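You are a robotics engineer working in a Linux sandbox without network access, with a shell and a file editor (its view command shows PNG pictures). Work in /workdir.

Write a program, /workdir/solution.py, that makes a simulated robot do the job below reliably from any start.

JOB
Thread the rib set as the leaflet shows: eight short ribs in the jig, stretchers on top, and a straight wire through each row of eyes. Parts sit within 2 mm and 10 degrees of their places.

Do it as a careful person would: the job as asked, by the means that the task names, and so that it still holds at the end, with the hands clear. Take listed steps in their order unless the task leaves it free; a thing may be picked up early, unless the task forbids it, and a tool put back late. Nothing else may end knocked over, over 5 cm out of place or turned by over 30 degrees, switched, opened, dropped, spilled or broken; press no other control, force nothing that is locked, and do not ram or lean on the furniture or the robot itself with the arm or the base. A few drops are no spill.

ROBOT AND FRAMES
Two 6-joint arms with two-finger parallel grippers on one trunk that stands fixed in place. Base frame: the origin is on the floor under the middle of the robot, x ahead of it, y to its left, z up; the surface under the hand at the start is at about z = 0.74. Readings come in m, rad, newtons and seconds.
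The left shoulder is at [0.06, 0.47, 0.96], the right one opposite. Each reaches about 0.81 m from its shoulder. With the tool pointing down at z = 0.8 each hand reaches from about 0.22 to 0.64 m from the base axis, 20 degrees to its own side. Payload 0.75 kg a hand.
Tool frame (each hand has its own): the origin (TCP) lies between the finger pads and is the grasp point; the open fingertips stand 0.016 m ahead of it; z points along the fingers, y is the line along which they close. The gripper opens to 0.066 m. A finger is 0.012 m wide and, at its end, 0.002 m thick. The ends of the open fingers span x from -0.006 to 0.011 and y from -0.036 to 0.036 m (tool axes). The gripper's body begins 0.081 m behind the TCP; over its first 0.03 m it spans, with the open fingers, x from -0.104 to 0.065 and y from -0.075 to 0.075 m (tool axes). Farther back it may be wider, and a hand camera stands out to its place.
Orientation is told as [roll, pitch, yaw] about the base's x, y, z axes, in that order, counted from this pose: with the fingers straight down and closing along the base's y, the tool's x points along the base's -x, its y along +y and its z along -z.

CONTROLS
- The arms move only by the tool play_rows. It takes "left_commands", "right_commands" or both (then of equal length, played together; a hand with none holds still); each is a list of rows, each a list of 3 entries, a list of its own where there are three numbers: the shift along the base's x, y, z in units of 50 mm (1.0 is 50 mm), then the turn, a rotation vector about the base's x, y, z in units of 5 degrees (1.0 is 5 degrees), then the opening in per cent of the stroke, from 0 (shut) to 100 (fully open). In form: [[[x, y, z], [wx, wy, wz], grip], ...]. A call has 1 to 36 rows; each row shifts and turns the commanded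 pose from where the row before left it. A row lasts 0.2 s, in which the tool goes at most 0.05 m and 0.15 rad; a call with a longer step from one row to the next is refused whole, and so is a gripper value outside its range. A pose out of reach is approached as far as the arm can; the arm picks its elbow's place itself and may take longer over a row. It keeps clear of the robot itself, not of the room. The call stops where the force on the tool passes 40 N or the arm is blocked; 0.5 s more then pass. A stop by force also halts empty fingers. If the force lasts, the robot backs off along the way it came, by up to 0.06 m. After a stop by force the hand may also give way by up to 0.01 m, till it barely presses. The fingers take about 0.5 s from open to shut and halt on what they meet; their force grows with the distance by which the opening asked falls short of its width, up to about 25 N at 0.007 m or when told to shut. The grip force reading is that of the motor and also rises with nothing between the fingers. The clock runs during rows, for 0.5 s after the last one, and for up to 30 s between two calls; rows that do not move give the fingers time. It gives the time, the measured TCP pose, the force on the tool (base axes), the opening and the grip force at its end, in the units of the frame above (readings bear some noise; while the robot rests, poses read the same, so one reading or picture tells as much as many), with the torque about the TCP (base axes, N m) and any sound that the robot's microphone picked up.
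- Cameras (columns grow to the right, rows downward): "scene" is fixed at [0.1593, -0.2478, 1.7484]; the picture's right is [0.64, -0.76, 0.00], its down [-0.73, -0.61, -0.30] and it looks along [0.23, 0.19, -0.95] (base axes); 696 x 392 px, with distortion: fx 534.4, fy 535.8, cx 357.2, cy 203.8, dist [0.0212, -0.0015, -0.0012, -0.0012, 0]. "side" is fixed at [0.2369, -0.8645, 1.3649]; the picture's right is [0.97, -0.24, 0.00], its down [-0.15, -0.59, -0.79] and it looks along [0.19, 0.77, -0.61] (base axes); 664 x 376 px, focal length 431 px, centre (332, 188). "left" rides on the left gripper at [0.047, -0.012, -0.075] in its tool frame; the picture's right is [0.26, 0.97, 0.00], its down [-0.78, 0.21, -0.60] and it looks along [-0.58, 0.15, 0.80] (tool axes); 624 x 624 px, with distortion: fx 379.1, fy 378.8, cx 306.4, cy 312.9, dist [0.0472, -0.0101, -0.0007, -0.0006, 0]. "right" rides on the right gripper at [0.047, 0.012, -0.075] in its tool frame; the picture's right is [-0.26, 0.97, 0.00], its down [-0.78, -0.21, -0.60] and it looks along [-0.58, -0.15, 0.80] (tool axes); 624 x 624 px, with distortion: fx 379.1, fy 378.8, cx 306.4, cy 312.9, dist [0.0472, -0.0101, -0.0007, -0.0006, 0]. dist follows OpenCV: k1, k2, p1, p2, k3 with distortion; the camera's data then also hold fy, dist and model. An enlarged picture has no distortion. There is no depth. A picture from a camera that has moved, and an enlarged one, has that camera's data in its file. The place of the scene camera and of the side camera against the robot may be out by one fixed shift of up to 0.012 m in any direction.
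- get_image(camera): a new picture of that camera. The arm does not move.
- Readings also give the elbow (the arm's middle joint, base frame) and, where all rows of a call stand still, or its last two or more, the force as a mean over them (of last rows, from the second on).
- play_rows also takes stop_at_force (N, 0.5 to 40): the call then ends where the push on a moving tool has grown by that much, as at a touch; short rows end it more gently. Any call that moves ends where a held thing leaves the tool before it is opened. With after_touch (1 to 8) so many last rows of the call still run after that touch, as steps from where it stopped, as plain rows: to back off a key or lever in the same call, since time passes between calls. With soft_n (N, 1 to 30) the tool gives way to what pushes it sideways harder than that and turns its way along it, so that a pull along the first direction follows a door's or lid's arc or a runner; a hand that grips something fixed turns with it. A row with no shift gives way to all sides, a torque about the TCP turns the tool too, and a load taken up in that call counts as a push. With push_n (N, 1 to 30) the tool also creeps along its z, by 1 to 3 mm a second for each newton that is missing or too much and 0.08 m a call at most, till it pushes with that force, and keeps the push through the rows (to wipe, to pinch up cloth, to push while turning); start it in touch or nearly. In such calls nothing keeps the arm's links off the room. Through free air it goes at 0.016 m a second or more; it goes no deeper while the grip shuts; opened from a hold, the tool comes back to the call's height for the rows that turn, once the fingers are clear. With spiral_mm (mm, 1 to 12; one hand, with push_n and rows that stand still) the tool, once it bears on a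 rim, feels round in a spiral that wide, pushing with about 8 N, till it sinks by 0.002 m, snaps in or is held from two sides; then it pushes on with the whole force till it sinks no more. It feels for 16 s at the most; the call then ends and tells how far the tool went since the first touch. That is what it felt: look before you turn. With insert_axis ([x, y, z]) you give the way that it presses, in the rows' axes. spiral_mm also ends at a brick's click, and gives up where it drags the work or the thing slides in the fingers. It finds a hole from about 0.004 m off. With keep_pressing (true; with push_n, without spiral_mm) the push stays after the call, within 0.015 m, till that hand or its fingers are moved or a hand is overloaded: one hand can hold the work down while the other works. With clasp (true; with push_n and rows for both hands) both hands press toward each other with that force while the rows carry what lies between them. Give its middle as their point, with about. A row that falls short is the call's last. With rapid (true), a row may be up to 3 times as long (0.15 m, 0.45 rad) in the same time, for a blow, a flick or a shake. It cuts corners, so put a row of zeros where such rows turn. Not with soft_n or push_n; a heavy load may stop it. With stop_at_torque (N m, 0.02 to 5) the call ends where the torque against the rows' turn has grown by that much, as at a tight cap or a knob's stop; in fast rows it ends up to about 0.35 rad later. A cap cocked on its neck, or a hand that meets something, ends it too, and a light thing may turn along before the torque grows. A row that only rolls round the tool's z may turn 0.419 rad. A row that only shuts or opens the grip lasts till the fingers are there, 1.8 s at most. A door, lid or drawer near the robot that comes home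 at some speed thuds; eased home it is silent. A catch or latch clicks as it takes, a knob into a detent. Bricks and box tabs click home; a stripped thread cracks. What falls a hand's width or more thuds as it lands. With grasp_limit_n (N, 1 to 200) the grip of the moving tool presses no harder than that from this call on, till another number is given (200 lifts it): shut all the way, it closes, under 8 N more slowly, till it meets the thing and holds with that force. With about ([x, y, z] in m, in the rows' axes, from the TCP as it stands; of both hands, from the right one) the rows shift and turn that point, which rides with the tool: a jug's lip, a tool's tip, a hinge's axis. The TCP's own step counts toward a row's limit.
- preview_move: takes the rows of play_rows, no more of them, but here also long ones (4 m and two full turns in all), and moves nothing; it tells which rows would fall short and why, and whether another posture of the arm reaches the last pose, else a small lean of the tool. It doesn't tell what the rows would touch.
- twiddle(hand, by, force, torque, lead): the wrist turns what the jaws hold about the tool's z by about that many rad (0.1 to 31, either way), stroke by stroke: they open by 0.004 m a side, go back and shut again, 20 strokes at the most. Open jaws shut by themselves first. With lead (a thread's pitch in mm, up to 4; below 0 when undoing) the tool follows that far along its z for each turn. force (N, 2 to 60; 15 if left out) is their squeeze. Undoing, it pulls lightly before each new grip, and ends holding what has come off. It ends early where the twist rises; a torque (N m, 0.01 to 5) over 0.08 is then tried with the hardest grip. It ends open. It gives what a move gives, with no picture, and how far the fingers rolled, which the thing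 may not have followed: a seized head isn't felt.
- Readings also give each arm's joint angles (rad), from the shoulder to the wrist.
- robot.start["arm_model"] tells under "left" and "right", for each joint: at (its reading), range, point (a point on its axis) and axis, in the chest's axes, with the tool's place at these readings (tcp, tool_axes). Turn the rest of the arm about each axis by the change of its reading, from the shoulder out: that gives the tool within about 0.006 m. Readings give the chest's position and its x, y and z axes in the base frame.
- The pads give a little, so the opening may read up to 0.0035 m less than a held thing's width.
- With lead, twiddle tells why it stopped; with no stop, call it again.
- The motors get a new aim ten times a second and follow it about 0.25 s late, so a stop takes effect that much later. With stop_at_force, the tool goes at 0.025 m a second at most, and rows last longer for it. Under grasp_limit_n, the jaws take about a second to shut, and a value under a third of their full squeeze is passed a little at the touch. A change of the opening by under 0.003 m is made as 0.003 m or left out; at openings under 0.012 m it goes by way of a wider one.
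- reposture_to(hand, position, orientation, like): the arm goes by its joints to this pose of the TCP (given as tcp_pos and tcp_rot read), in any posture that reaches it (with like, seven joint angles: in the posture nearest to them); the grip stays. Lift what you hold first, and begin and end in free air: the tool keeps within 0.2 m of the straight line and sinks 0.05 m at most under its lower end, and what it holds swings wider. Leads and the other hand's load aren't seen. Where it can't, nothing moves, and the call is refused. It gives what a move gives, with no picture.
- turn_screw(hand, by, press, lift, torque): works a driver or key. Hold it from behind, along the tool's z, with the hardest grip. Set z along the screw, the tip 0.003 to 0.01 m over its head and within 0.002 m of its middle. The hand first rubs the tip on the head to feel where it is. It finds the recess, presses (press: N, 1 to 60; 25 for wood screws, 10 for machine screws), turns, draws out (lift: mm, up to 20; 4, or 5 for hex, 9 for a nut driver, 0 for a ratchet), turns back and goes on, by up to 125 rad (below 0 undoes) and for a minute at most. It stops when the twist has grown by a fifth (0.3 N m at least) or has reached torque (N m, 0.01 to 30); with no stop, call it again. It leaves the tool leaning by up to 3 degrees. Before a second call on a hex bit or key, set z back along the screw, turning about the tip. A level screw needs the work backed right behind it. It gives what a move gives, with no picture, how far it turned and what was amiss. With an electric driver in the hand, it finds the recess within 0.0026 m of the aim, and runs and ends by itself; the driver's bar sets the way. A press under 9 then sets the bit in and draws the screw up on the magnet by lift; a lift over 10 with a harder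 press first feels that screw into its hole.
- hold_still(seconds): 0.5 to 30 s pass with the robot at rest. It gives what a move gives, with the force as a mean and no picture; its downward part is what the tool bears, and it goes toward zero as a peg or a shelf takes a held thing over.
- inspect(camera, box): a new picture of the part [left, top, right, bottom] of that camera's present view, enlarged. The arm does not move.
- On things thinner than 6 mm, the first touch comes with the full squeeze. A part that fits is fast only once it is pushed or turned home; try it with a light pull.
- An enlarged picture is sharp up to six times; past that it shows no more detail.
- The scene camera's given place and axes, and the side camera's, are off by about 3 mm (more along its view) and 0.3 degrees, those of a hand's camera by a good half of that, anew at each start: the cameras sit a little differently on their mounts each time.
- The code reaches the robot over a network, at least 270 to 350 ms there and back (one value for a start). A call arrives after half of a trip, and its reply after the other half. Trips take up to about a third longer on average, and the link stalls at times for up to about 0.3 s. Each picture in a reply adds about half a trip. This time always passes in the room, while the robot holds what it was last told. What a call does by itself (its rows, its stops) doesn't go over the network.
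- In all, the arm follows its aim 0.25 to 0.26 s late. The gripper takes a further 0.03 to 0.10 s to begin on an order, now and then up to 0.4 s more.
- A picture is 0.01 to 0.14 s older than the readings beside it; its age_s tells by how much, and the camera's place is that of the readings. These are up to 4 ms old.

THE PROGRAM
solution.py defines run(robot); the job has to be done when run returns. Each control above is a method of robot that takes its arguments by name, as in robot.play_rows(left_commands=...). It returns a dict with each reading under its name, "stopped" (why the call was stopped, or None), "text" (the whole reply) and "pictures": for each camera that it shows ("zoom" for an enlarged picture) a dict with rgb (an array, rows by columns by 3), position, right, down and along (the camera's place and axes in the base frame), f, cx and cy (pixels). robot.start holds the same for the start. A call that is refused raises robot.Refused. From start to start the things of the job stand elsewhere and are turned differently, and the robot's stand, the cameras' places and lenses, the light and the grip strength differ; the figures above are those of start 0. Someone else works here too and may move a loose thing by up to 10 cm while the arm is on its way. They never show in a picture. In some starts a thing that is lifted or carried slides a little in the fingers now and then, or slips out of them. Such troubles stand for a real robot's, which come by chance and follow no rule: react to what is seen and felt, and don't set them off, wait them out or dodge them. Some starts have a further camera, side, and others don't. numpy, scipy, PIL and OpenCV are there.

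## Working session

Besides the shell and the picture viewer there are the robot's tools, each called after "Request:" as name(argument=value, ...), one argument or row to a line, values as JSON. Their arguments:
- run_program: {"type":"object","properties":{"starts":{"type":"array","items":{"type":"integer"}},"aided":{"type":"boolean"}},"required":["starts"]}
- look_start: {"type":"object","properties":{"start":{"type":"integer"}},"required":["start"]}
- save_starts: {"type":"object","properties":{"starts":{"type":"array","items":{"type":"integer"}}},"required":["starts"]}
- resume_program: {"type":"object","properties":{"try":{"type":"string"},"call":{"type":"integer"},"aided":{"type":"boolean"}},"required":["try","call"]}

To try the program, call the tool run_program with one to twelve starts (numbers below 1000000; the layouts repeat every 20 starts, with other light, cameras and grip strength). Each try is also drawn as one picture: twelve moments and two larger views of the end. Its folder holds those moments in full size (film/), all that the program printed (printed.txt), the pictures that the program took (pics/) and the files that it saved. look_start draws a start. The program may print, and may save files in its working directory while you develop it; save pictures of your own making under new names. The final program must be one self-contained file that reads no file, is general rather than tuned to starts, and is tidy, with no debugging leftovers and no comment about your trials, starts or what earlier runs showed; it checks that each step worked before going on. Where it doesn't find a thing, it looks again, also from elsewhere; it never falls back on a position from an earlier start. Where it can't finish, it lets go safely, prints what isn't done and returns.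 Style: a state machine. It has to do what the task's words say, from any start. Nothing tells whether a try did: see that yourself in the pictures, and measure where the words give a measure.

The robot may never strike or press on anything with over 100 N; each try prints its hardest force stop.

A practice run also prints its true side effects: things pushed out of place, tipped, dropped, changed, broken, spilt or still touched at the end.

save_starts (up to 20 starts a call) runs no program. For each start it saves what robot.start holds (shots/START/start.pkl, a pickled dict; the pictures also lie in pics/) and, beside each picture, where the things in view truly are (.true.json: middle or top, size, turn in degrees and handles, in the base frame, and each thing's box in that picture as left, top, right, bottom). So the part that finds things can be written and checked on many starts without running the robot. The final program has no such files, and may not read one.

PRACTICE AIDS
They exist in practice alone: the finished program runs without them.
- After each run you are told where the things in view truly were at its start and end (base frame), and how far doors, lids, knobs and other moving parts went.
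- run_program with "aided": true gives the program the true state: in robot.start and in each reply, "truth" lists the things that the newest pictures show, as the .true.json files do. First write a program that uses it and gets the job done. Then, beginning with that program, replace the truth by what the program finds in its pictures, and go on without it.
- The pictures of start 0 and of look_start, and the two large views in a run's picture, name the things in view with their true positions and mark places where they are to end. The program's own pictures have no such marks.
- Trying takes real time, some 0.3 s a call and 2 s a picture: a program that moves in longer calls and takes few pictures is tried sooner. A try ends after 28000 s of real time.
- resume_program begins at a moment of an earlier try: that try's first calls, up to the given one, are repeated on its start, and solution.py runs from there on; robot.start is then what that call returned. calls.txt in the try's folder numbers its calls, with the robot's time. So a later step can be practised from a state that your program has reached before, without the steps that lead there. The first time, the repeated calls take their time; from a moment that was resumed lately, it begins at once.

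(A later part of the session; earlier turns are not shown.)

Request:
run_program(
  starts=[49,54,55,58,60,61,63,65,67,68,69,70],
  aided=true,
)

```text
start 49: the program ran to its end; ended at 1320 s after 504 calls; force stops 0; side effects: none; picture: runs/016_start49/film.png
truly, at the start (base frame, m): threading jig middle [0.41, -0.015, 0.756], turned -90.0 degrees; short black rib middle [0.407, 0.329, 0.764], turned -90.0 degrees; short black rib middle [0.407, 0.305, 0.764], turned -90.0 degrees; short black rib middle [0.413, 0.281, 0.764], turned 90.0 degrees; short black rib middle [0.407, 0.257, 0.764], turned -90.0 degrees; short black rib middle [0.407, 0.233, 0.764], turned -90.0 degrees; short black rib middle [0.413, 0.209, 0.764], turned 90.0 degrees; short black rib middle [0.407, 0.185, 0.764], turned -90.0 degrees; short black rib middle [0.407, 0.161, 0.764], turned -90.0 degrees; straight wire middle [0.449, -0.325, 0.759], turned -91.0 degrees; straight wire middle [0.413, -0.324, 0.759], turned -91.0 degrees; long rib holder middle [0.41, 0.245, 0.754], turned -90.0 degrees; wire holder middle [0.431, -0.325, 0.75], turned -91.0 degrees
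truly, at the end (base frame, m): threading jig middle [0.411, -0.015, 0.756], turned -90.0 degrees; short black rib middle [0.407, 0.062, 0.765], turned -90.0 degrees; short black rib middle [0.407, -0.004, 0.765], turned -90.0 degrees; short black rib middle [0.408, -0.092, 0.765], turned -90.0 degrees; short black rib middle [0.407, 0.018, 0.765], turned -90.0 degrees; short black rib middle [0.407, -0.026, 0.765], turned -90.0 degrees; short black rib middle [0.407, 0.04, 0.765], turned -90.0 degrees; short black rib middle [0.408, -0.07, 0.765], turned -90.0 degrees; short black rib middle [0.408, -0.048, 0.765], turned -90.0 degrees; straight wire middle [0.296, -0.015, 0.767], turned -90.0 degrees; straight wire middle [0.546, -0.015, 0.762], turned 90.0 degrees; wire holder middle [0.43, -0.325, 0.75], turned -92.0 degrees; long rib holder middle [0.41, 0.249, 0.754], turned -91.0 degrees; red rosette middle [0.435, -0.825, 0.76], turned -90.0 degrees
Setback: forced loss.
calls 504 time 1319.7 real 1285

start 54: the program ran to its end; ended at 1249 s after 499 calls; force stops 0; side effects: none; picture: runs/016_start54/film.png
truly, at the start (base frame, m): threading jig middle [0.41, -0.115, 0.756], turned -90.0 degrees; short black rib middle [0.407, 0.229, 0.764], turned -90.0 degrees; short black rib middle [0.407, 0.205, 0.764], turned -90.0 degrees; short black rib middle [0.413, 0.181, 0.764], turned 90.0 degrees; short black rib middle [0.407, 0.157, 0.764], turned -90.0 degrees; short black rib middle [0.407, 0.133, 0.764], turned -90.0 degrees; short black rib middle [0.413, 0.109, 0.764], turned 90.0 degrees; short black rib middle [0.407, 0.085, 0.764], turned -90.0 degrees; short black rib middle [0.407, 0.061, 0.764], turned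 -90.0 degrees; straight wire middle [0.471, -0.403, 0.759], turned -80.0 degrees; straight wire middle [0.435, -0.409, 0.759], turned -80.0 degrees; long rib holder middle [0.41, 0.145, 0.754], turned -90.0 degrees; wire holder middle [0.453, -0.406, 0.75], turned -80.0 degrees; rib set leaflet middle [0.721, -0.167, 0.873], turned -91.0 degrees
truly, at the end (base frame, m): threading jig middle [0.41, -0.115, 0.756], turned -90.0 degrees; short black rib middle [0.406, -0.148, 0.765], turned -90.0 degrees; short black rib middle [0.406, -0.038, 0.765], turned -90.0 degrees; short black rib middle [0.407, -0.104, 0.765], turned -90.0 degrees; short black rib middle [0.406, -0.126, 0.765], turned -90.0 degrees; short black rib middle [0.407, -0.082, 0.765], turned -90.0 degrees; short black rib middle [0.406, -0.17, 0.765], turned -90.0 degrees; short black rib middle [0.407, -0.06, 0.765], turned -90.0 degrees; short black rib middle [0.406, -0.192, 0.765], turned -90.0 degrees; straight wire middle [0.295, -0.115, 0.767], turned -90.0 degrees; straight wire middle [0.545, -0.115, 0.762], turned 90.0 degrees; wire holder middle [0.448, -0.407, 0.75], turned -80.0 degrees; long rib holder middle [0.41, 0.145, 0.754], turned -90.0 degrees
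Setback: forced loss.
calls 499 time 1248.9 real 1222

start 55: the program ran to its end; ended at 1434 s after 543 calls; force stops 0; side effects: none; picture: runs/016_start55/film.png
truly, at the start (base frame, m): threading jig middle [0.46, -0.015, 0.756], turned -90.0 degrees; short black rib middle [0.457, 0.329, 0.764], turned -90.0 degrees; short black rib middle [0.457, 0.305, 0.764], turned -90.0 degrees; short black rib middle [0.463, 0.281, 0.764], turned 90.0 degrees; short black rib middle [0.457, 0.257, 0.764], turned -90.0 degrees; short black rib middle [0.457, 0.233, 0.764], turned -90.0 degrees; short black rib middle [0.463, 0.209, 0.764], turned 90.0 degrees; short black rib middle [0.457, 0.185, 0.764], turned -90.0 degrees; short black rib middle [0.457, 0.161, 0.764], turned -90.0 degrees; straight wire middle [0.486, -0.29, 0.759], turned -92.0 degrees; straight wire middle [0.45, -0.288, 0.759], turned -92.0 degrees; long rib holder middle [0.46, 0.245, 0.754], turned -90.0 degrees; wire holder middle [0.468, -0.289, 0.75], turned -92.0 degrees
truly, at the end (base frame, m): threading jig middle [0.46, -0.015, 0.756], turned -90.0 degrees; short black rib middle [0.456, -0.07, 0.765], turned -90.0 degrees; short black rib middle [0.456, 0.018, 0.765], turned -90.0 degrees; short black rib middle [0.456, 0.062, 0.765], turned -90.0 degrees; short black rib middle [0.457, 0.04, 0.765], turned -90.0 degrees; short black rib middle [0.456, -0.004, 0.765], turned -90.0 degrees; short black rib middle [0.456, -0.092, 0.765], turned -90.0 degrees; short black rib middle [0.456, -0.048, 0.765], turned -90.0 degrees; short black rib middle [0.457, -0.026, 0.765], turned -90.0 degrees; straight wire middle [0.595, -0.015, 0.762], turned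 -90.0 degrees; straight wire middle [0.345, -0.014, 0.767], turned 90.0 degrees; wire holder middle [0.465, -0.289, 0.75], turned -93.0 degrees; long rib holder middle [0.46, 0.246, 0.754], turned -90.0 degrees
Setback: the rib is not seated.
Setback: forced loss.
calls 543 time 1433.6 real 1465

start 58: the program ran to its end; ended at 1252 s after 486 calls; force stops 0; side effects: none; picture: runs/016_start58/film.png
truly, at the start (base frame, m): threading jig middle [0.41, 0.035, 0.756], turned -90.0 degrees; short black rib middle [0.409, 0.378, 0.764], turned -89.0 degrees; short black rib middle [0.409, 0.354, 0.764], turned -89.0 degrees; short black rib middle [0.417, 0.33, 0.764], turned 91.0 degrees; short black rib middle [0.41, 0.306, 0.764], turned -89.0 degrees; short black rib middle [0.411, 0.282, 0.764], turned -89.0 degrees; short black rib middle [0.418, 0.258, 0.764], turned 91.0 degrees; short black rib middle [0.412, 0.234, 0.764], turned -89.0 degrees; short black rib middle [0.413, 0.21, 0.764], turned -89.0 degrees; straight wire middle [0.437, -0.251, 0.759], turned -88.0 degrees; straight wire middle [0.401, -0.252, 0.759], turned -88.0 degrees; long rib holder middle [0.414, 0.294, 0.754], turned -89.0 degrees; wire holder middle [0.419, -0.252, 0.75], turned -88.0 degrees
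truly, at the end (base frame, m): threading jig middle [0.41, 0.035, 0.756], turned -90.0 degrees; short black rib middle [0.407, 0.024, 0.765], turned -90.0 degrees; short black rib middle [0.407, 0.09, 0.765], turned -90.0 degrees; short black rib middle [0.407, 0.046, 0.765], turned -90.0 degrees; short black rib middle [0.407, 0.068, 0.765], turned -90.0 degrees; short black rib middle [0.407, 0.002, 0.765], turned -90.0 degrees; short black rib middle [0.406, 0.112, 0.765], turned -90.0 degrees; short black rib middle [0.407, -0.02, 0.765], turned -90.0 degrees; short black rib middle [0.407, -0.042, 0.765], turned -90.0 degrees; straight wire middle [0.545, 0.036, 0.762], turned 90.0 degrees; straight wire middle [0.295, 0.036, 0.767], turned -90.0 degrees; long rib holder middle [0.414, 0.295, 0.754], turned -88.0 degrees; wire holder middle [0.416, -0.252, 0.75], turned -87.0 degrees; red rosette middle [0.435, -0.775, 0.76], turned -90.0 degrees; buffer spring middle [0.5, -0.775, 0.762], turned -90.0 degrees; short shaft middle [0.565, -0.775, 0.836], turned -90.0 degrees
Setback: forced loss.
calls 486 time 1251.9 real 1265

start 60: the program ran to its end; ended at 1022 s after 378 calls; force stops 0; side effects: none; picture: runs/016_start60/film.png
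truly, at the start (base frame, m): threading jig middle [0.41, -0.115, 0.756], turned -90.0 degrees; short black rib middle [0.407, 0.229, 0.764], turned -90.0 degrees; short black rib middle [0.407, 0.205, 0.764], turned -90.0 degrees; short black rib middle [0.413, 0.181, 0.764], turned 90.0 degrees; short black rib middle [0.407, 0.157, 0.764], turned -90.0 degrees; short black rib middle [0.407, 0.133, 0.764], turned -90.0 degrees; short black rib middle [0.413, 0.109, 0.764], turned 90.0 degrees; short black rib middle [0.407, 0.085, 0.764], turned -90.0 degrees; short black rib middle [0.407, 0.061, 0.764], turned -90.0 degrees; straight wire middle [0.401, -0.404, 0.759], turned -110.0 degrees; straight wire middle [0.368, -0.392, 0.759], turned -110.0 degrees; long rib holder middle [0.41, 0.145, 0.754], turned -90.0 degrees; wire holder middle [0.384, -0.398, 0.75], turned -110.0 degrees; rib set leaflet middle [0.742, -0.115, 0.873], turned -81.0 degrees
truly, at the end (base frame, m): threading jig middle [0.41, -0.115, 0.756], turned -90.0 degrees; short black rib middle [0.407, -0.147, 0.765], turned -90.0 degrees; short black rib middle [0.407, -0.082, 0.765], turned -90.0 degrees; short black rib middle [0.407, -0.104, 0.765], turned -90.0 degrees; short black rib middle [0.406, -0.038, 0.765], turned -90.0 degrees; short black rib middle [0.406, -0.126, 0.765], turned -90.0 degrees; short black rib middle [0.407, -0.17, 0.765], turned -90.0 degrees; short black rib middle [0.406, -0.06, 0.765], turned -90.0 degrees; short black rib middle [0.407, -0.192, 0.765], turned -90.0 degrees; straight wire middle [0.295, -0.115, 0.767], turned 90.0 degrees; straight wire middle [0.545, -0.115, 0.762], turned 90.0 degrees; wire holder middle [0.383, -0.398, 0.75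], turned -110.0 degrees; long rib holder middle [0.41, 0.145, 0.754], turned -90.0 degrees
calls 378 time 1022.3 real 1059

start 61: the program ran to its end; ended at 857 s after 316 calls; force stops 0; side effects: none; picture: runs/016_start61/film.png
truly, at the start (base frame, m): threading jig middle [0.41, -0.015, 0.756], turned -90.0 degrees; short black rib middle [0.407, 0.329, 0.764], turned -90.0 degrees; short black rib middle [0.407, 0.305, 0.764], turned -90.0 degrees; short black rib middle [0.413, 0.281, 0.764], turned 90.0 degrees; short black rib middle [0.407, 0.257, 0.764], turned -90.0 degrees; short black rib middle [0.407, 0.233, 0.764], turned -90.0 degrees; short black rib middle [0.413, 0.209, 0.764], turned 90.0 degrees; short black rib middle [0.407, 0.185, 0.764], turned -90.0 degrees; short black rib middle [0.407, 0.161, 0.764], turned -90.0 degrees; straight wire middle [0.433, -0.326, 0.759], turned -74.0 degrees; straight wire middle [0.398, -0.335, 0.759], turned -74.0 degrees; long rib holder middle [0.41, 0.245, 0.754], turned -90.0 degrees; red cloth middle [0.743, 0.395, 0.761], its own corners [[0.693, 0.501, 0.755], [0.747, 0.432, 0.741], [0.676, 0.246, 0.741], [0.781, 0.447, 0.741]], 27% lying open; wire holder middle [0.415, -0.33, 0.75], turned -74.0 degrees
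truly, at the end (base frame, m): threading jig middle [0.41, -0.015, 0.756], turned -90.0 degrees; short black rib middle [0.406, 0.018, 0.765], turned -90.0 degrees; short black rib middle [0.406, 0.062, 0.765], turned -90.0 degrees; short black rib middle [0.407, -0.092, 0.765], turned -90.0 degrees; short black rib middle [0.407, -0.026, 0.765], turned -90.0 degrees; short black rib middle [0.407, -0.004, 0.765], turned -90.0 degrees; short black rib middle [0.406, 0.04, 0.765], turned -90.0 degrees; short black rib middle [0.407, -0.07, 0.765], turned -90.0 degrees; short black rib middle [0.407, -0.048, 0.765], turned -90.0 degrees; straight wire middle [0.545, -0.014, 0.762], turned -90.0 degrees; straight wire middle [0.295, -0.015, 0.767], turned -90.0 degrees; wire holder middle [0.414, -0.331, 0.75], turned -74.0 degrees; long rib holder middle [0.41, 0.247, 0.754], turned -90.0 degrees; red rosette middle [0.435, -0.825, 0.76], turned -90.0 degrees
calls 316 time 857.3 real 865

start 63: the program ran to its end; ended at 831 s after 320 calls; force stops 0; side effects: none; picture: runs/016_start63/film.png
truly, at the start (base frame, m): threading jig middle [0.41, 0.035, 0.756], turned -90.0 degrees; short black rib middle [0.407, 0.379, 0.764], turned -90.0 degrees; short black rib middle [0.407, 0.355, 0.764], turned -90.0 degrees; short black rib middle [0.413, 0.331, 0.764], turned 90.0 degrees; short black rib middle [0.407, 0.307, 0.764], turned -90.0 degrees; short black rib middle [0.407, 0.283, 0.764], turned -90.0 degrees; short black rib middle [0.413, 0.259, 0.764], turned 90.0 degrees; short black rib middle [0.407, 0.235, 0.764], turned -90.0 degrees; short black rib middle [0.407, 0.211, 0.764], turned -90.0 degrees; straight wire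 middle [0.423, -0.251, 0.759], turned -114.0 degrees; straight wire middle [0.39, -0.237, 0.759], turned -114.0 degrees; long rib holder middle [0.41, 0.295, 0.754], turned -90.0 degrees; wire holder middle [0.407, -0.244, 0.75], turned -114.0 degrees; red cloth middle [0.743, 0.445, 0.761], its own corners [[0.693, 0.551, 0.755], [0.747, 0.482, 0.741], [0.676, 0.296, 0.741], [0.781, 0.497, 0.741]], 27% lying open
truly, at the end (base frame, m): threading jig middle [0.41, 0.035, 0.756], turned -90.0 degrees; short black rib middle [0.406, 0.068, 0.765], turned -90.0 degrees; short black rib middle [0.406, 0.09, 0.765], turned -90.0 degrees; short black rib middle [0.406, 0.024, 0.765], turned -90.0 degrees; short black rib middle [0.406, 0.112, 0.765], turned -90.0 degrees; short black rib middle [0.407, 0.002, 0.765], turned -90.0 degrees; short black rib middle [0.406, 0.046, 0.765], turned -90.0 degrees; short black rib middle [0.407, -0.02, 0.765], turned -90.0 degrees; short black rib middle [0.407, -0.042, 0.765], turned -90.0 degrees; straight wire middle [0.295, 0.036, 0.767], turned 90.0 degrees; straight wire middle [0.545, 0.036, 0.762], turned 90.0 degrees; long rib holder middle [0.41, 0.296, 0.754], turned -91.0 degrees; wire holder middle [0.406, -0.244, 0.75], turned -114.0 degrees; peg board middle [0.5, -0.805, 0.759], turned -90.0 degrees
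calls 320 time 831.1 real 868

start 65: the program ran to its end; ended at 892 s after 336 calls; force stops 0; side effects: none; picture: runs/016_start65/film.png
truly, at the start (base frame, m): threading jig middle [0.46, 0.035, 0.756], turned -90.0 degrees; short black rib middle [0.455, 0.377, 0.764], turned -88.0 degrees; short black rib middle [0.456, 0.353, 0.764], turned -88.0 degrees; short black rib middle [0.463, 0.329, 0.764], turned 92.0 degrees; short black rib middle [0.457, 0.305, 0.764], turned -88.0 degrees; short black rib middle [0.458, 0.281, 0.764], turned -88.0 degrees; short black rib middle [0.465, 0.257, 0.764], turned 92.0 degrees; short black rib middle [0.459, 0.233, 0.764], turned -88.0 degrees; short black rib middle [0.46, 0.209, 0.764], turned -88.0 degrees; straight wire middle [0.466, -0.232, 0.759], turned -76.0 degrees; straight wire middle [0.431, -0.241, 0.759], turned -76.0 degrees; wire holder middle [0.448, -0.236, 0.75], turned -76.0 degrees; long rib holder middle [0.461, 0.293, 0.754], turned -88.0 degrees; rib set leaflet middle [0.752, 0.038, 0.873], turned -87.0 degrees
truly, at the end (base frame, m): threading jig middle [0.46, 0.035, 0.756], turned -90.0 degrees; short black rib middle [0.457, 0.068, 0.765], turned -90.0 degrees; short black rib middle [0.457, 0.046, 0.765], turned -90.0 degrees; short black rib middle [0.457, 0.09, 0.765], turned -90.0 degrees; short black rib middle [0.457, 0.024, 0.765], turned -90.0 degrees; short black rib middle [0.457, 0.112, 0.765], turned -90.0 degrees; short black rib middle [0.457, -0.042, 0.765], turned -90.0 degrees; short black rib middle [0.457, 0.002, 0.765], turned -90.0 degrees; short black rib middle [0.457, -0.02, 0.765], turned -90.0 degrees; straight wire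 middle [0.595, 0.035, 0.762], turned -90.0 degrees; straight wire middle [0.345, 0.035, 0.767], turned -90.0 degrees; long rib holder middle [0.461, 0.294, 0.754], turned -88.0 degrees; wire holder middle [0.447, -0.237, 0.75], turned -76.0 degrees; red rosette middle [0.485, -0.775, 0.76], turned -90.0 degrees
calls 336 time 891.9 real 911

start 67: the program ran to its end; ended at 881 s after 332 calls; force stops 0; side effects: none; picture: runs/016_start67/film.png
truly, at the start (base frame, m): threading jig middle [0.46, 0.035, 0.756], turned -90.0 degrees; short black rib middle [0.457, 0.379, 0.764], turned -90.0 degrees; short black rib middle [0.457, 0.355, 0.764], turned -90.0 degrees; short black rib middle [0.463, 0.331, 0.764], turned 90.0 degrees; short black rib middle [0.457, 0.307, 0.764], turned -90.0 degrees; short black rib middle [0.457, 0.283, 0.764], turned -90.0 degrees; short black rib middle [0.463, 0.259, 0.764], turned 90.0 degrees; short black rib middle [0.457, 0.235, 0.764], turned -90.0 degrees; short black rib middle [0.457, 0.211, 0.764], turned -90.0 degrees; straight wire middle [0.483, -0.257, 0.759], turned -87.0 degrees; straight wire middle [0.447, -0.259, 0.759], turned -87.0 degrees; long rib holder middle [0.46, 0.295, 0.754], turned -90.0 degrees; wire holder middle [0.465, -0.258, 0.75], turned -87.0 degrees
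truly, at the end (base frame, m): threading jig middle [0.46, 0.035, 0.756], turned -90.0 degrees; short black rib middle [0.457, 0.068, 0.765], turned -90.0 degrees; short black rib middle [0.456, 0.046, 0.765], turned -90.0 degrees; short black rib middle [0.457, 0.09, 0.765], turned -90.0 degrees; short black rib middle [0.457, 0.024, 0.765], turned -90.0 degrees; short black rib middle [0.457, 0.112, 0.765], turned -90.0 degrees; short black rib middle [0.457, -0.042, 0.765], turned -90.0 degrees; short black rib middle [0.457, -0.02, 0.765], turned -90.0 degrees; short black rib middle [0.457, 0.002, 0.765], turned -90.0 degrees; straight wire middle [0.595, 0.036, 0.762], turned -90.0 degrees; straight wire middle [0.345, 0.035, 0.767], turned -90.0 degrees; long rib holder middle [0.46, 0.298, 0.754], turned -90.0 degrees; wire holder middle [0.465, -0.258, 0.75], turned -86.0 degrees; red rosette middle [0.485, -0.775, 0.76], turned -90.0 degrees
calls 332 time 880.5 real 893

start 68: the program ran to its end; ended at 822 s after 309 calls; force stops 0; side effects: none; picture: runs/016_start68/film.png
truly, at the start (base frame, m): threading jig middle [0.479, 0.038, 0.756], turned -102.0 degrees; short black rib middle [0.457, 0.379, 0.764], turned -90.0 degrees; short black rib middle [0.457, 0.355, 0.764], turned -90.0 degrees; short black rib middle [0.463, 0.331, 0.764], turned 90.0 degrees; short black rib middle [0.457, 0.307, 0.764], turned -90.0 degrees; short black rib middle [0.457, 0.283, 0.764], turned -90.0 degrees; short black rib middle [0.463, 0.259, 0.764], turned 90.0 degrees; short black rib middle [0.457, 0.235, 0.764], turned -90.0 degrees; short black rib middle [0.457, 0.211, 0.764], turned -90.0 degrees; straight wire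 middle [0.519, -0.264, 0.759], turned -68.0 degrees; straight wire middle [0.486, -0.277, 0.759], turned -68.0 degrees; long rib holder middle [0.46, 0.295, 0.754], turned -90.0 degrees; wire holder middle [0.503, -0.27, 0.75], turned -68.0 degrees
truly, at the end (base frame, m): threading jig middle [0.479, 0.038, 0.756], turned -102.0 degrees; short black rib middle [0.486, 0.093, 0.765], turned -102.0 degrees; short black rib middle [0.478, 0.049, 0.765], turned -102.0 degrees; short black rib middle [0.482, 0.071, 0.765], turned -102.0 degrees; short black rib middle [0.473, 0.028, 0.765], turned -101.0 degrees; short black rib middle [0.469, 0.007, 0.765], turned -102.0 degrees; short black rib middle [0.491, 0.114, 0.765], turned -102.0 degrees; short black rib middle [0.465, -0.015, 0.765], turned -102.0 degrees; short black rib middle [0.46, -0.037, 0.765], turned -102.0 degrees; straight wire middle [0.611, 0.011, 0.762], turned -102.0 degrees; straight wire middle [0.367, 0.061, 0.767], turned -102.0 degrees; long rib holder middle [0.46, 0.299, 0.754], turned -91.0 degrees; wire holder middle [0.502, -0.27, 0.75], turned -68.0 degrees; red rosette middle [0.485, -0.775, 0.76], turned -90.0 degrees; buffer spring middle [0.55, -0.775, 0.762], turned -90.0 degrees
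calls 309 time 821.6 real 839

start 69: the program ran to its end; ended at 921 s after 361 calls; force stops 0; side effects: none; picture: runs/016_start69/film.png
truly, at the start (base frame, m): threading jig middle [0.41, -0.015, 0.756], turned -90.0 degrees; short black rib middle [0.406, 0.329, 0.764], turned -90.0 degrees; short black rib middle [0.406, 0.305, 0.764], turned -90.0 degrees; short black rib middle [0.413, 0.281, 0.764], turned 90.0 degrees; short black rib middle [0.406, 0.257, 0.764], turned -90.0 degrees; short black rib middle [0.407, 0.233, 0.764], turned -90.0 degrees; short black rib middle [0.413, 0.209, 0.764], turned 90.0 degrees; short black rib middle [0.407, 0.185, 0.764], turned -90.0 degrees; short black rib middle [0.407, 0.161, 0.764], turned -90.0 degrees; straight wire middle [0.45, -0.325, 0.759], turned -91.0 degrees; straight wire middle [0.414, -0.324, 0.759], turned -91.0 degrees; long rib holder middle [0.41, 0.245, 0.754], turned -90.0 degrees; wire holder middle [0.432, -0.325, 0.75], turned -91.0 degrees; rib set leaflet middle [0.749, -0.1, 0.873], turned -87.0 degrees
truly, at the end (base frame, m): threading jig middle [0.41, -0.015, 0.756], turned -90.0 degrees; short black rib middle [0.407, 0.018, 0.765], turned -90.0 degrees; short black rib middle [0.406, 0.062, 0.765], turned -90.0 degrees; short black rib middle [0.407, -0.092, 0.765], turned -90.0 degrees; short black rib middle [0.407, -0.004, 0.765], turned -90.0 degrees; short black rib middle [0.407, -0.025, 0.765], turned -90.0 degrees; short black rib middle [0.406, 0.04, 0.765], turned -90.0 degrees; short black rib middle [0.407, -0.07, 0.765], turned -90.0 degrees; short black rib middle [0.407, -0.048, 0.765], turned -90.0 degrees; straight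 wire middle [0.545, -0.015, 0.762], turned -90.0 degrees; straight wire middle [0.295, -0.015, 0.767], turned -90.0 degrees; wire holder middle [0.43, -0.325, 0.75], turned -92.0 degrees; long rib holder middle [0.41, 0.246, 0.754], turned -91.0 degrees; red rosette middle [0.435, -0.825, 0.76], turned -90.0 degrees
calls 361 time 921.2 real 968

start 70: the program ran to its end; ended at 916 s after 358 calls; force stops 0; side effects: none; picture: runs/016_start70/film.png
truly, at the start (base frame, m): threading jig middle [0.46, -0.015, 0.756], turned -90.0 degrees; short black rib middle [0.457, 0.329, 0.764], turned -90.0 degrees; short black rib middle [0.457, 0.305, 0.764], turned -90.0 degrees; short black rib middle [0.463, 0.281, 0.764], turned 90.0 degrees; short black rib middle [0.457, 0.257, 0.764], turned -90.0 degrees; short black rib middle [0.457, 0.233, 0.764], turned -90.0 degrees; short black rib middle [0.463, 0.209, 0.764], turned 90.0 degrees; short black rib middle [0.457, 0.185, 0.764], turned -90.0 degrees; short black rib middle [0.457, 0.161, 0.764], turned -90.0 degrees; straight wire middle [0.487, -0.334, 0.759], turned -111.0 degrees; straight wire middle [0.453, -0.321, 0.759], turned -111.0 degrees; long rib holder middle [0.46, 0.245, 0.754], turned -90.0 degrees
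truly, at the end (base frame, m): threading jig middle [0.46, -0.015, 0.756], turned -90.0 degrees; short black rib middle [0.457, -0.048, 0.765], turned -90.0 degrees; short black rib middle [0.457, -0.07, 0.765], turned -90.0 degrees; short black rib middle [0.456, 0.062, 0.765], turned -90.0 degrees; short black rib middle [0.457, 0.04, 0.765], turned -90.0 degrees; short black rib middle [0.457, 0.018, 0.765], turned -90.0 degrees; short black rib middle [0.457, -0.092, 0.765], turned -90.0 degrees; short black rib middle [0.456, -0.004, 0.765], turned -90.0 degrees; short black rib middle [0.457, -0.026, 0.765], turned -90.0 degrees; straight wire middle [0.345, -0.015, 0.767], turned 90.0 degrees; straight wire middle [0.595, -0.015, 0.762], turned 90.0 degrees; wire holder middle [0.47, -0.328, 0.75], turned -111.0 degrees; long rib holder middle [0.46, 0.244, 0.754], turned -90.0 degrees
calls 358 time 916.3 real 966
```

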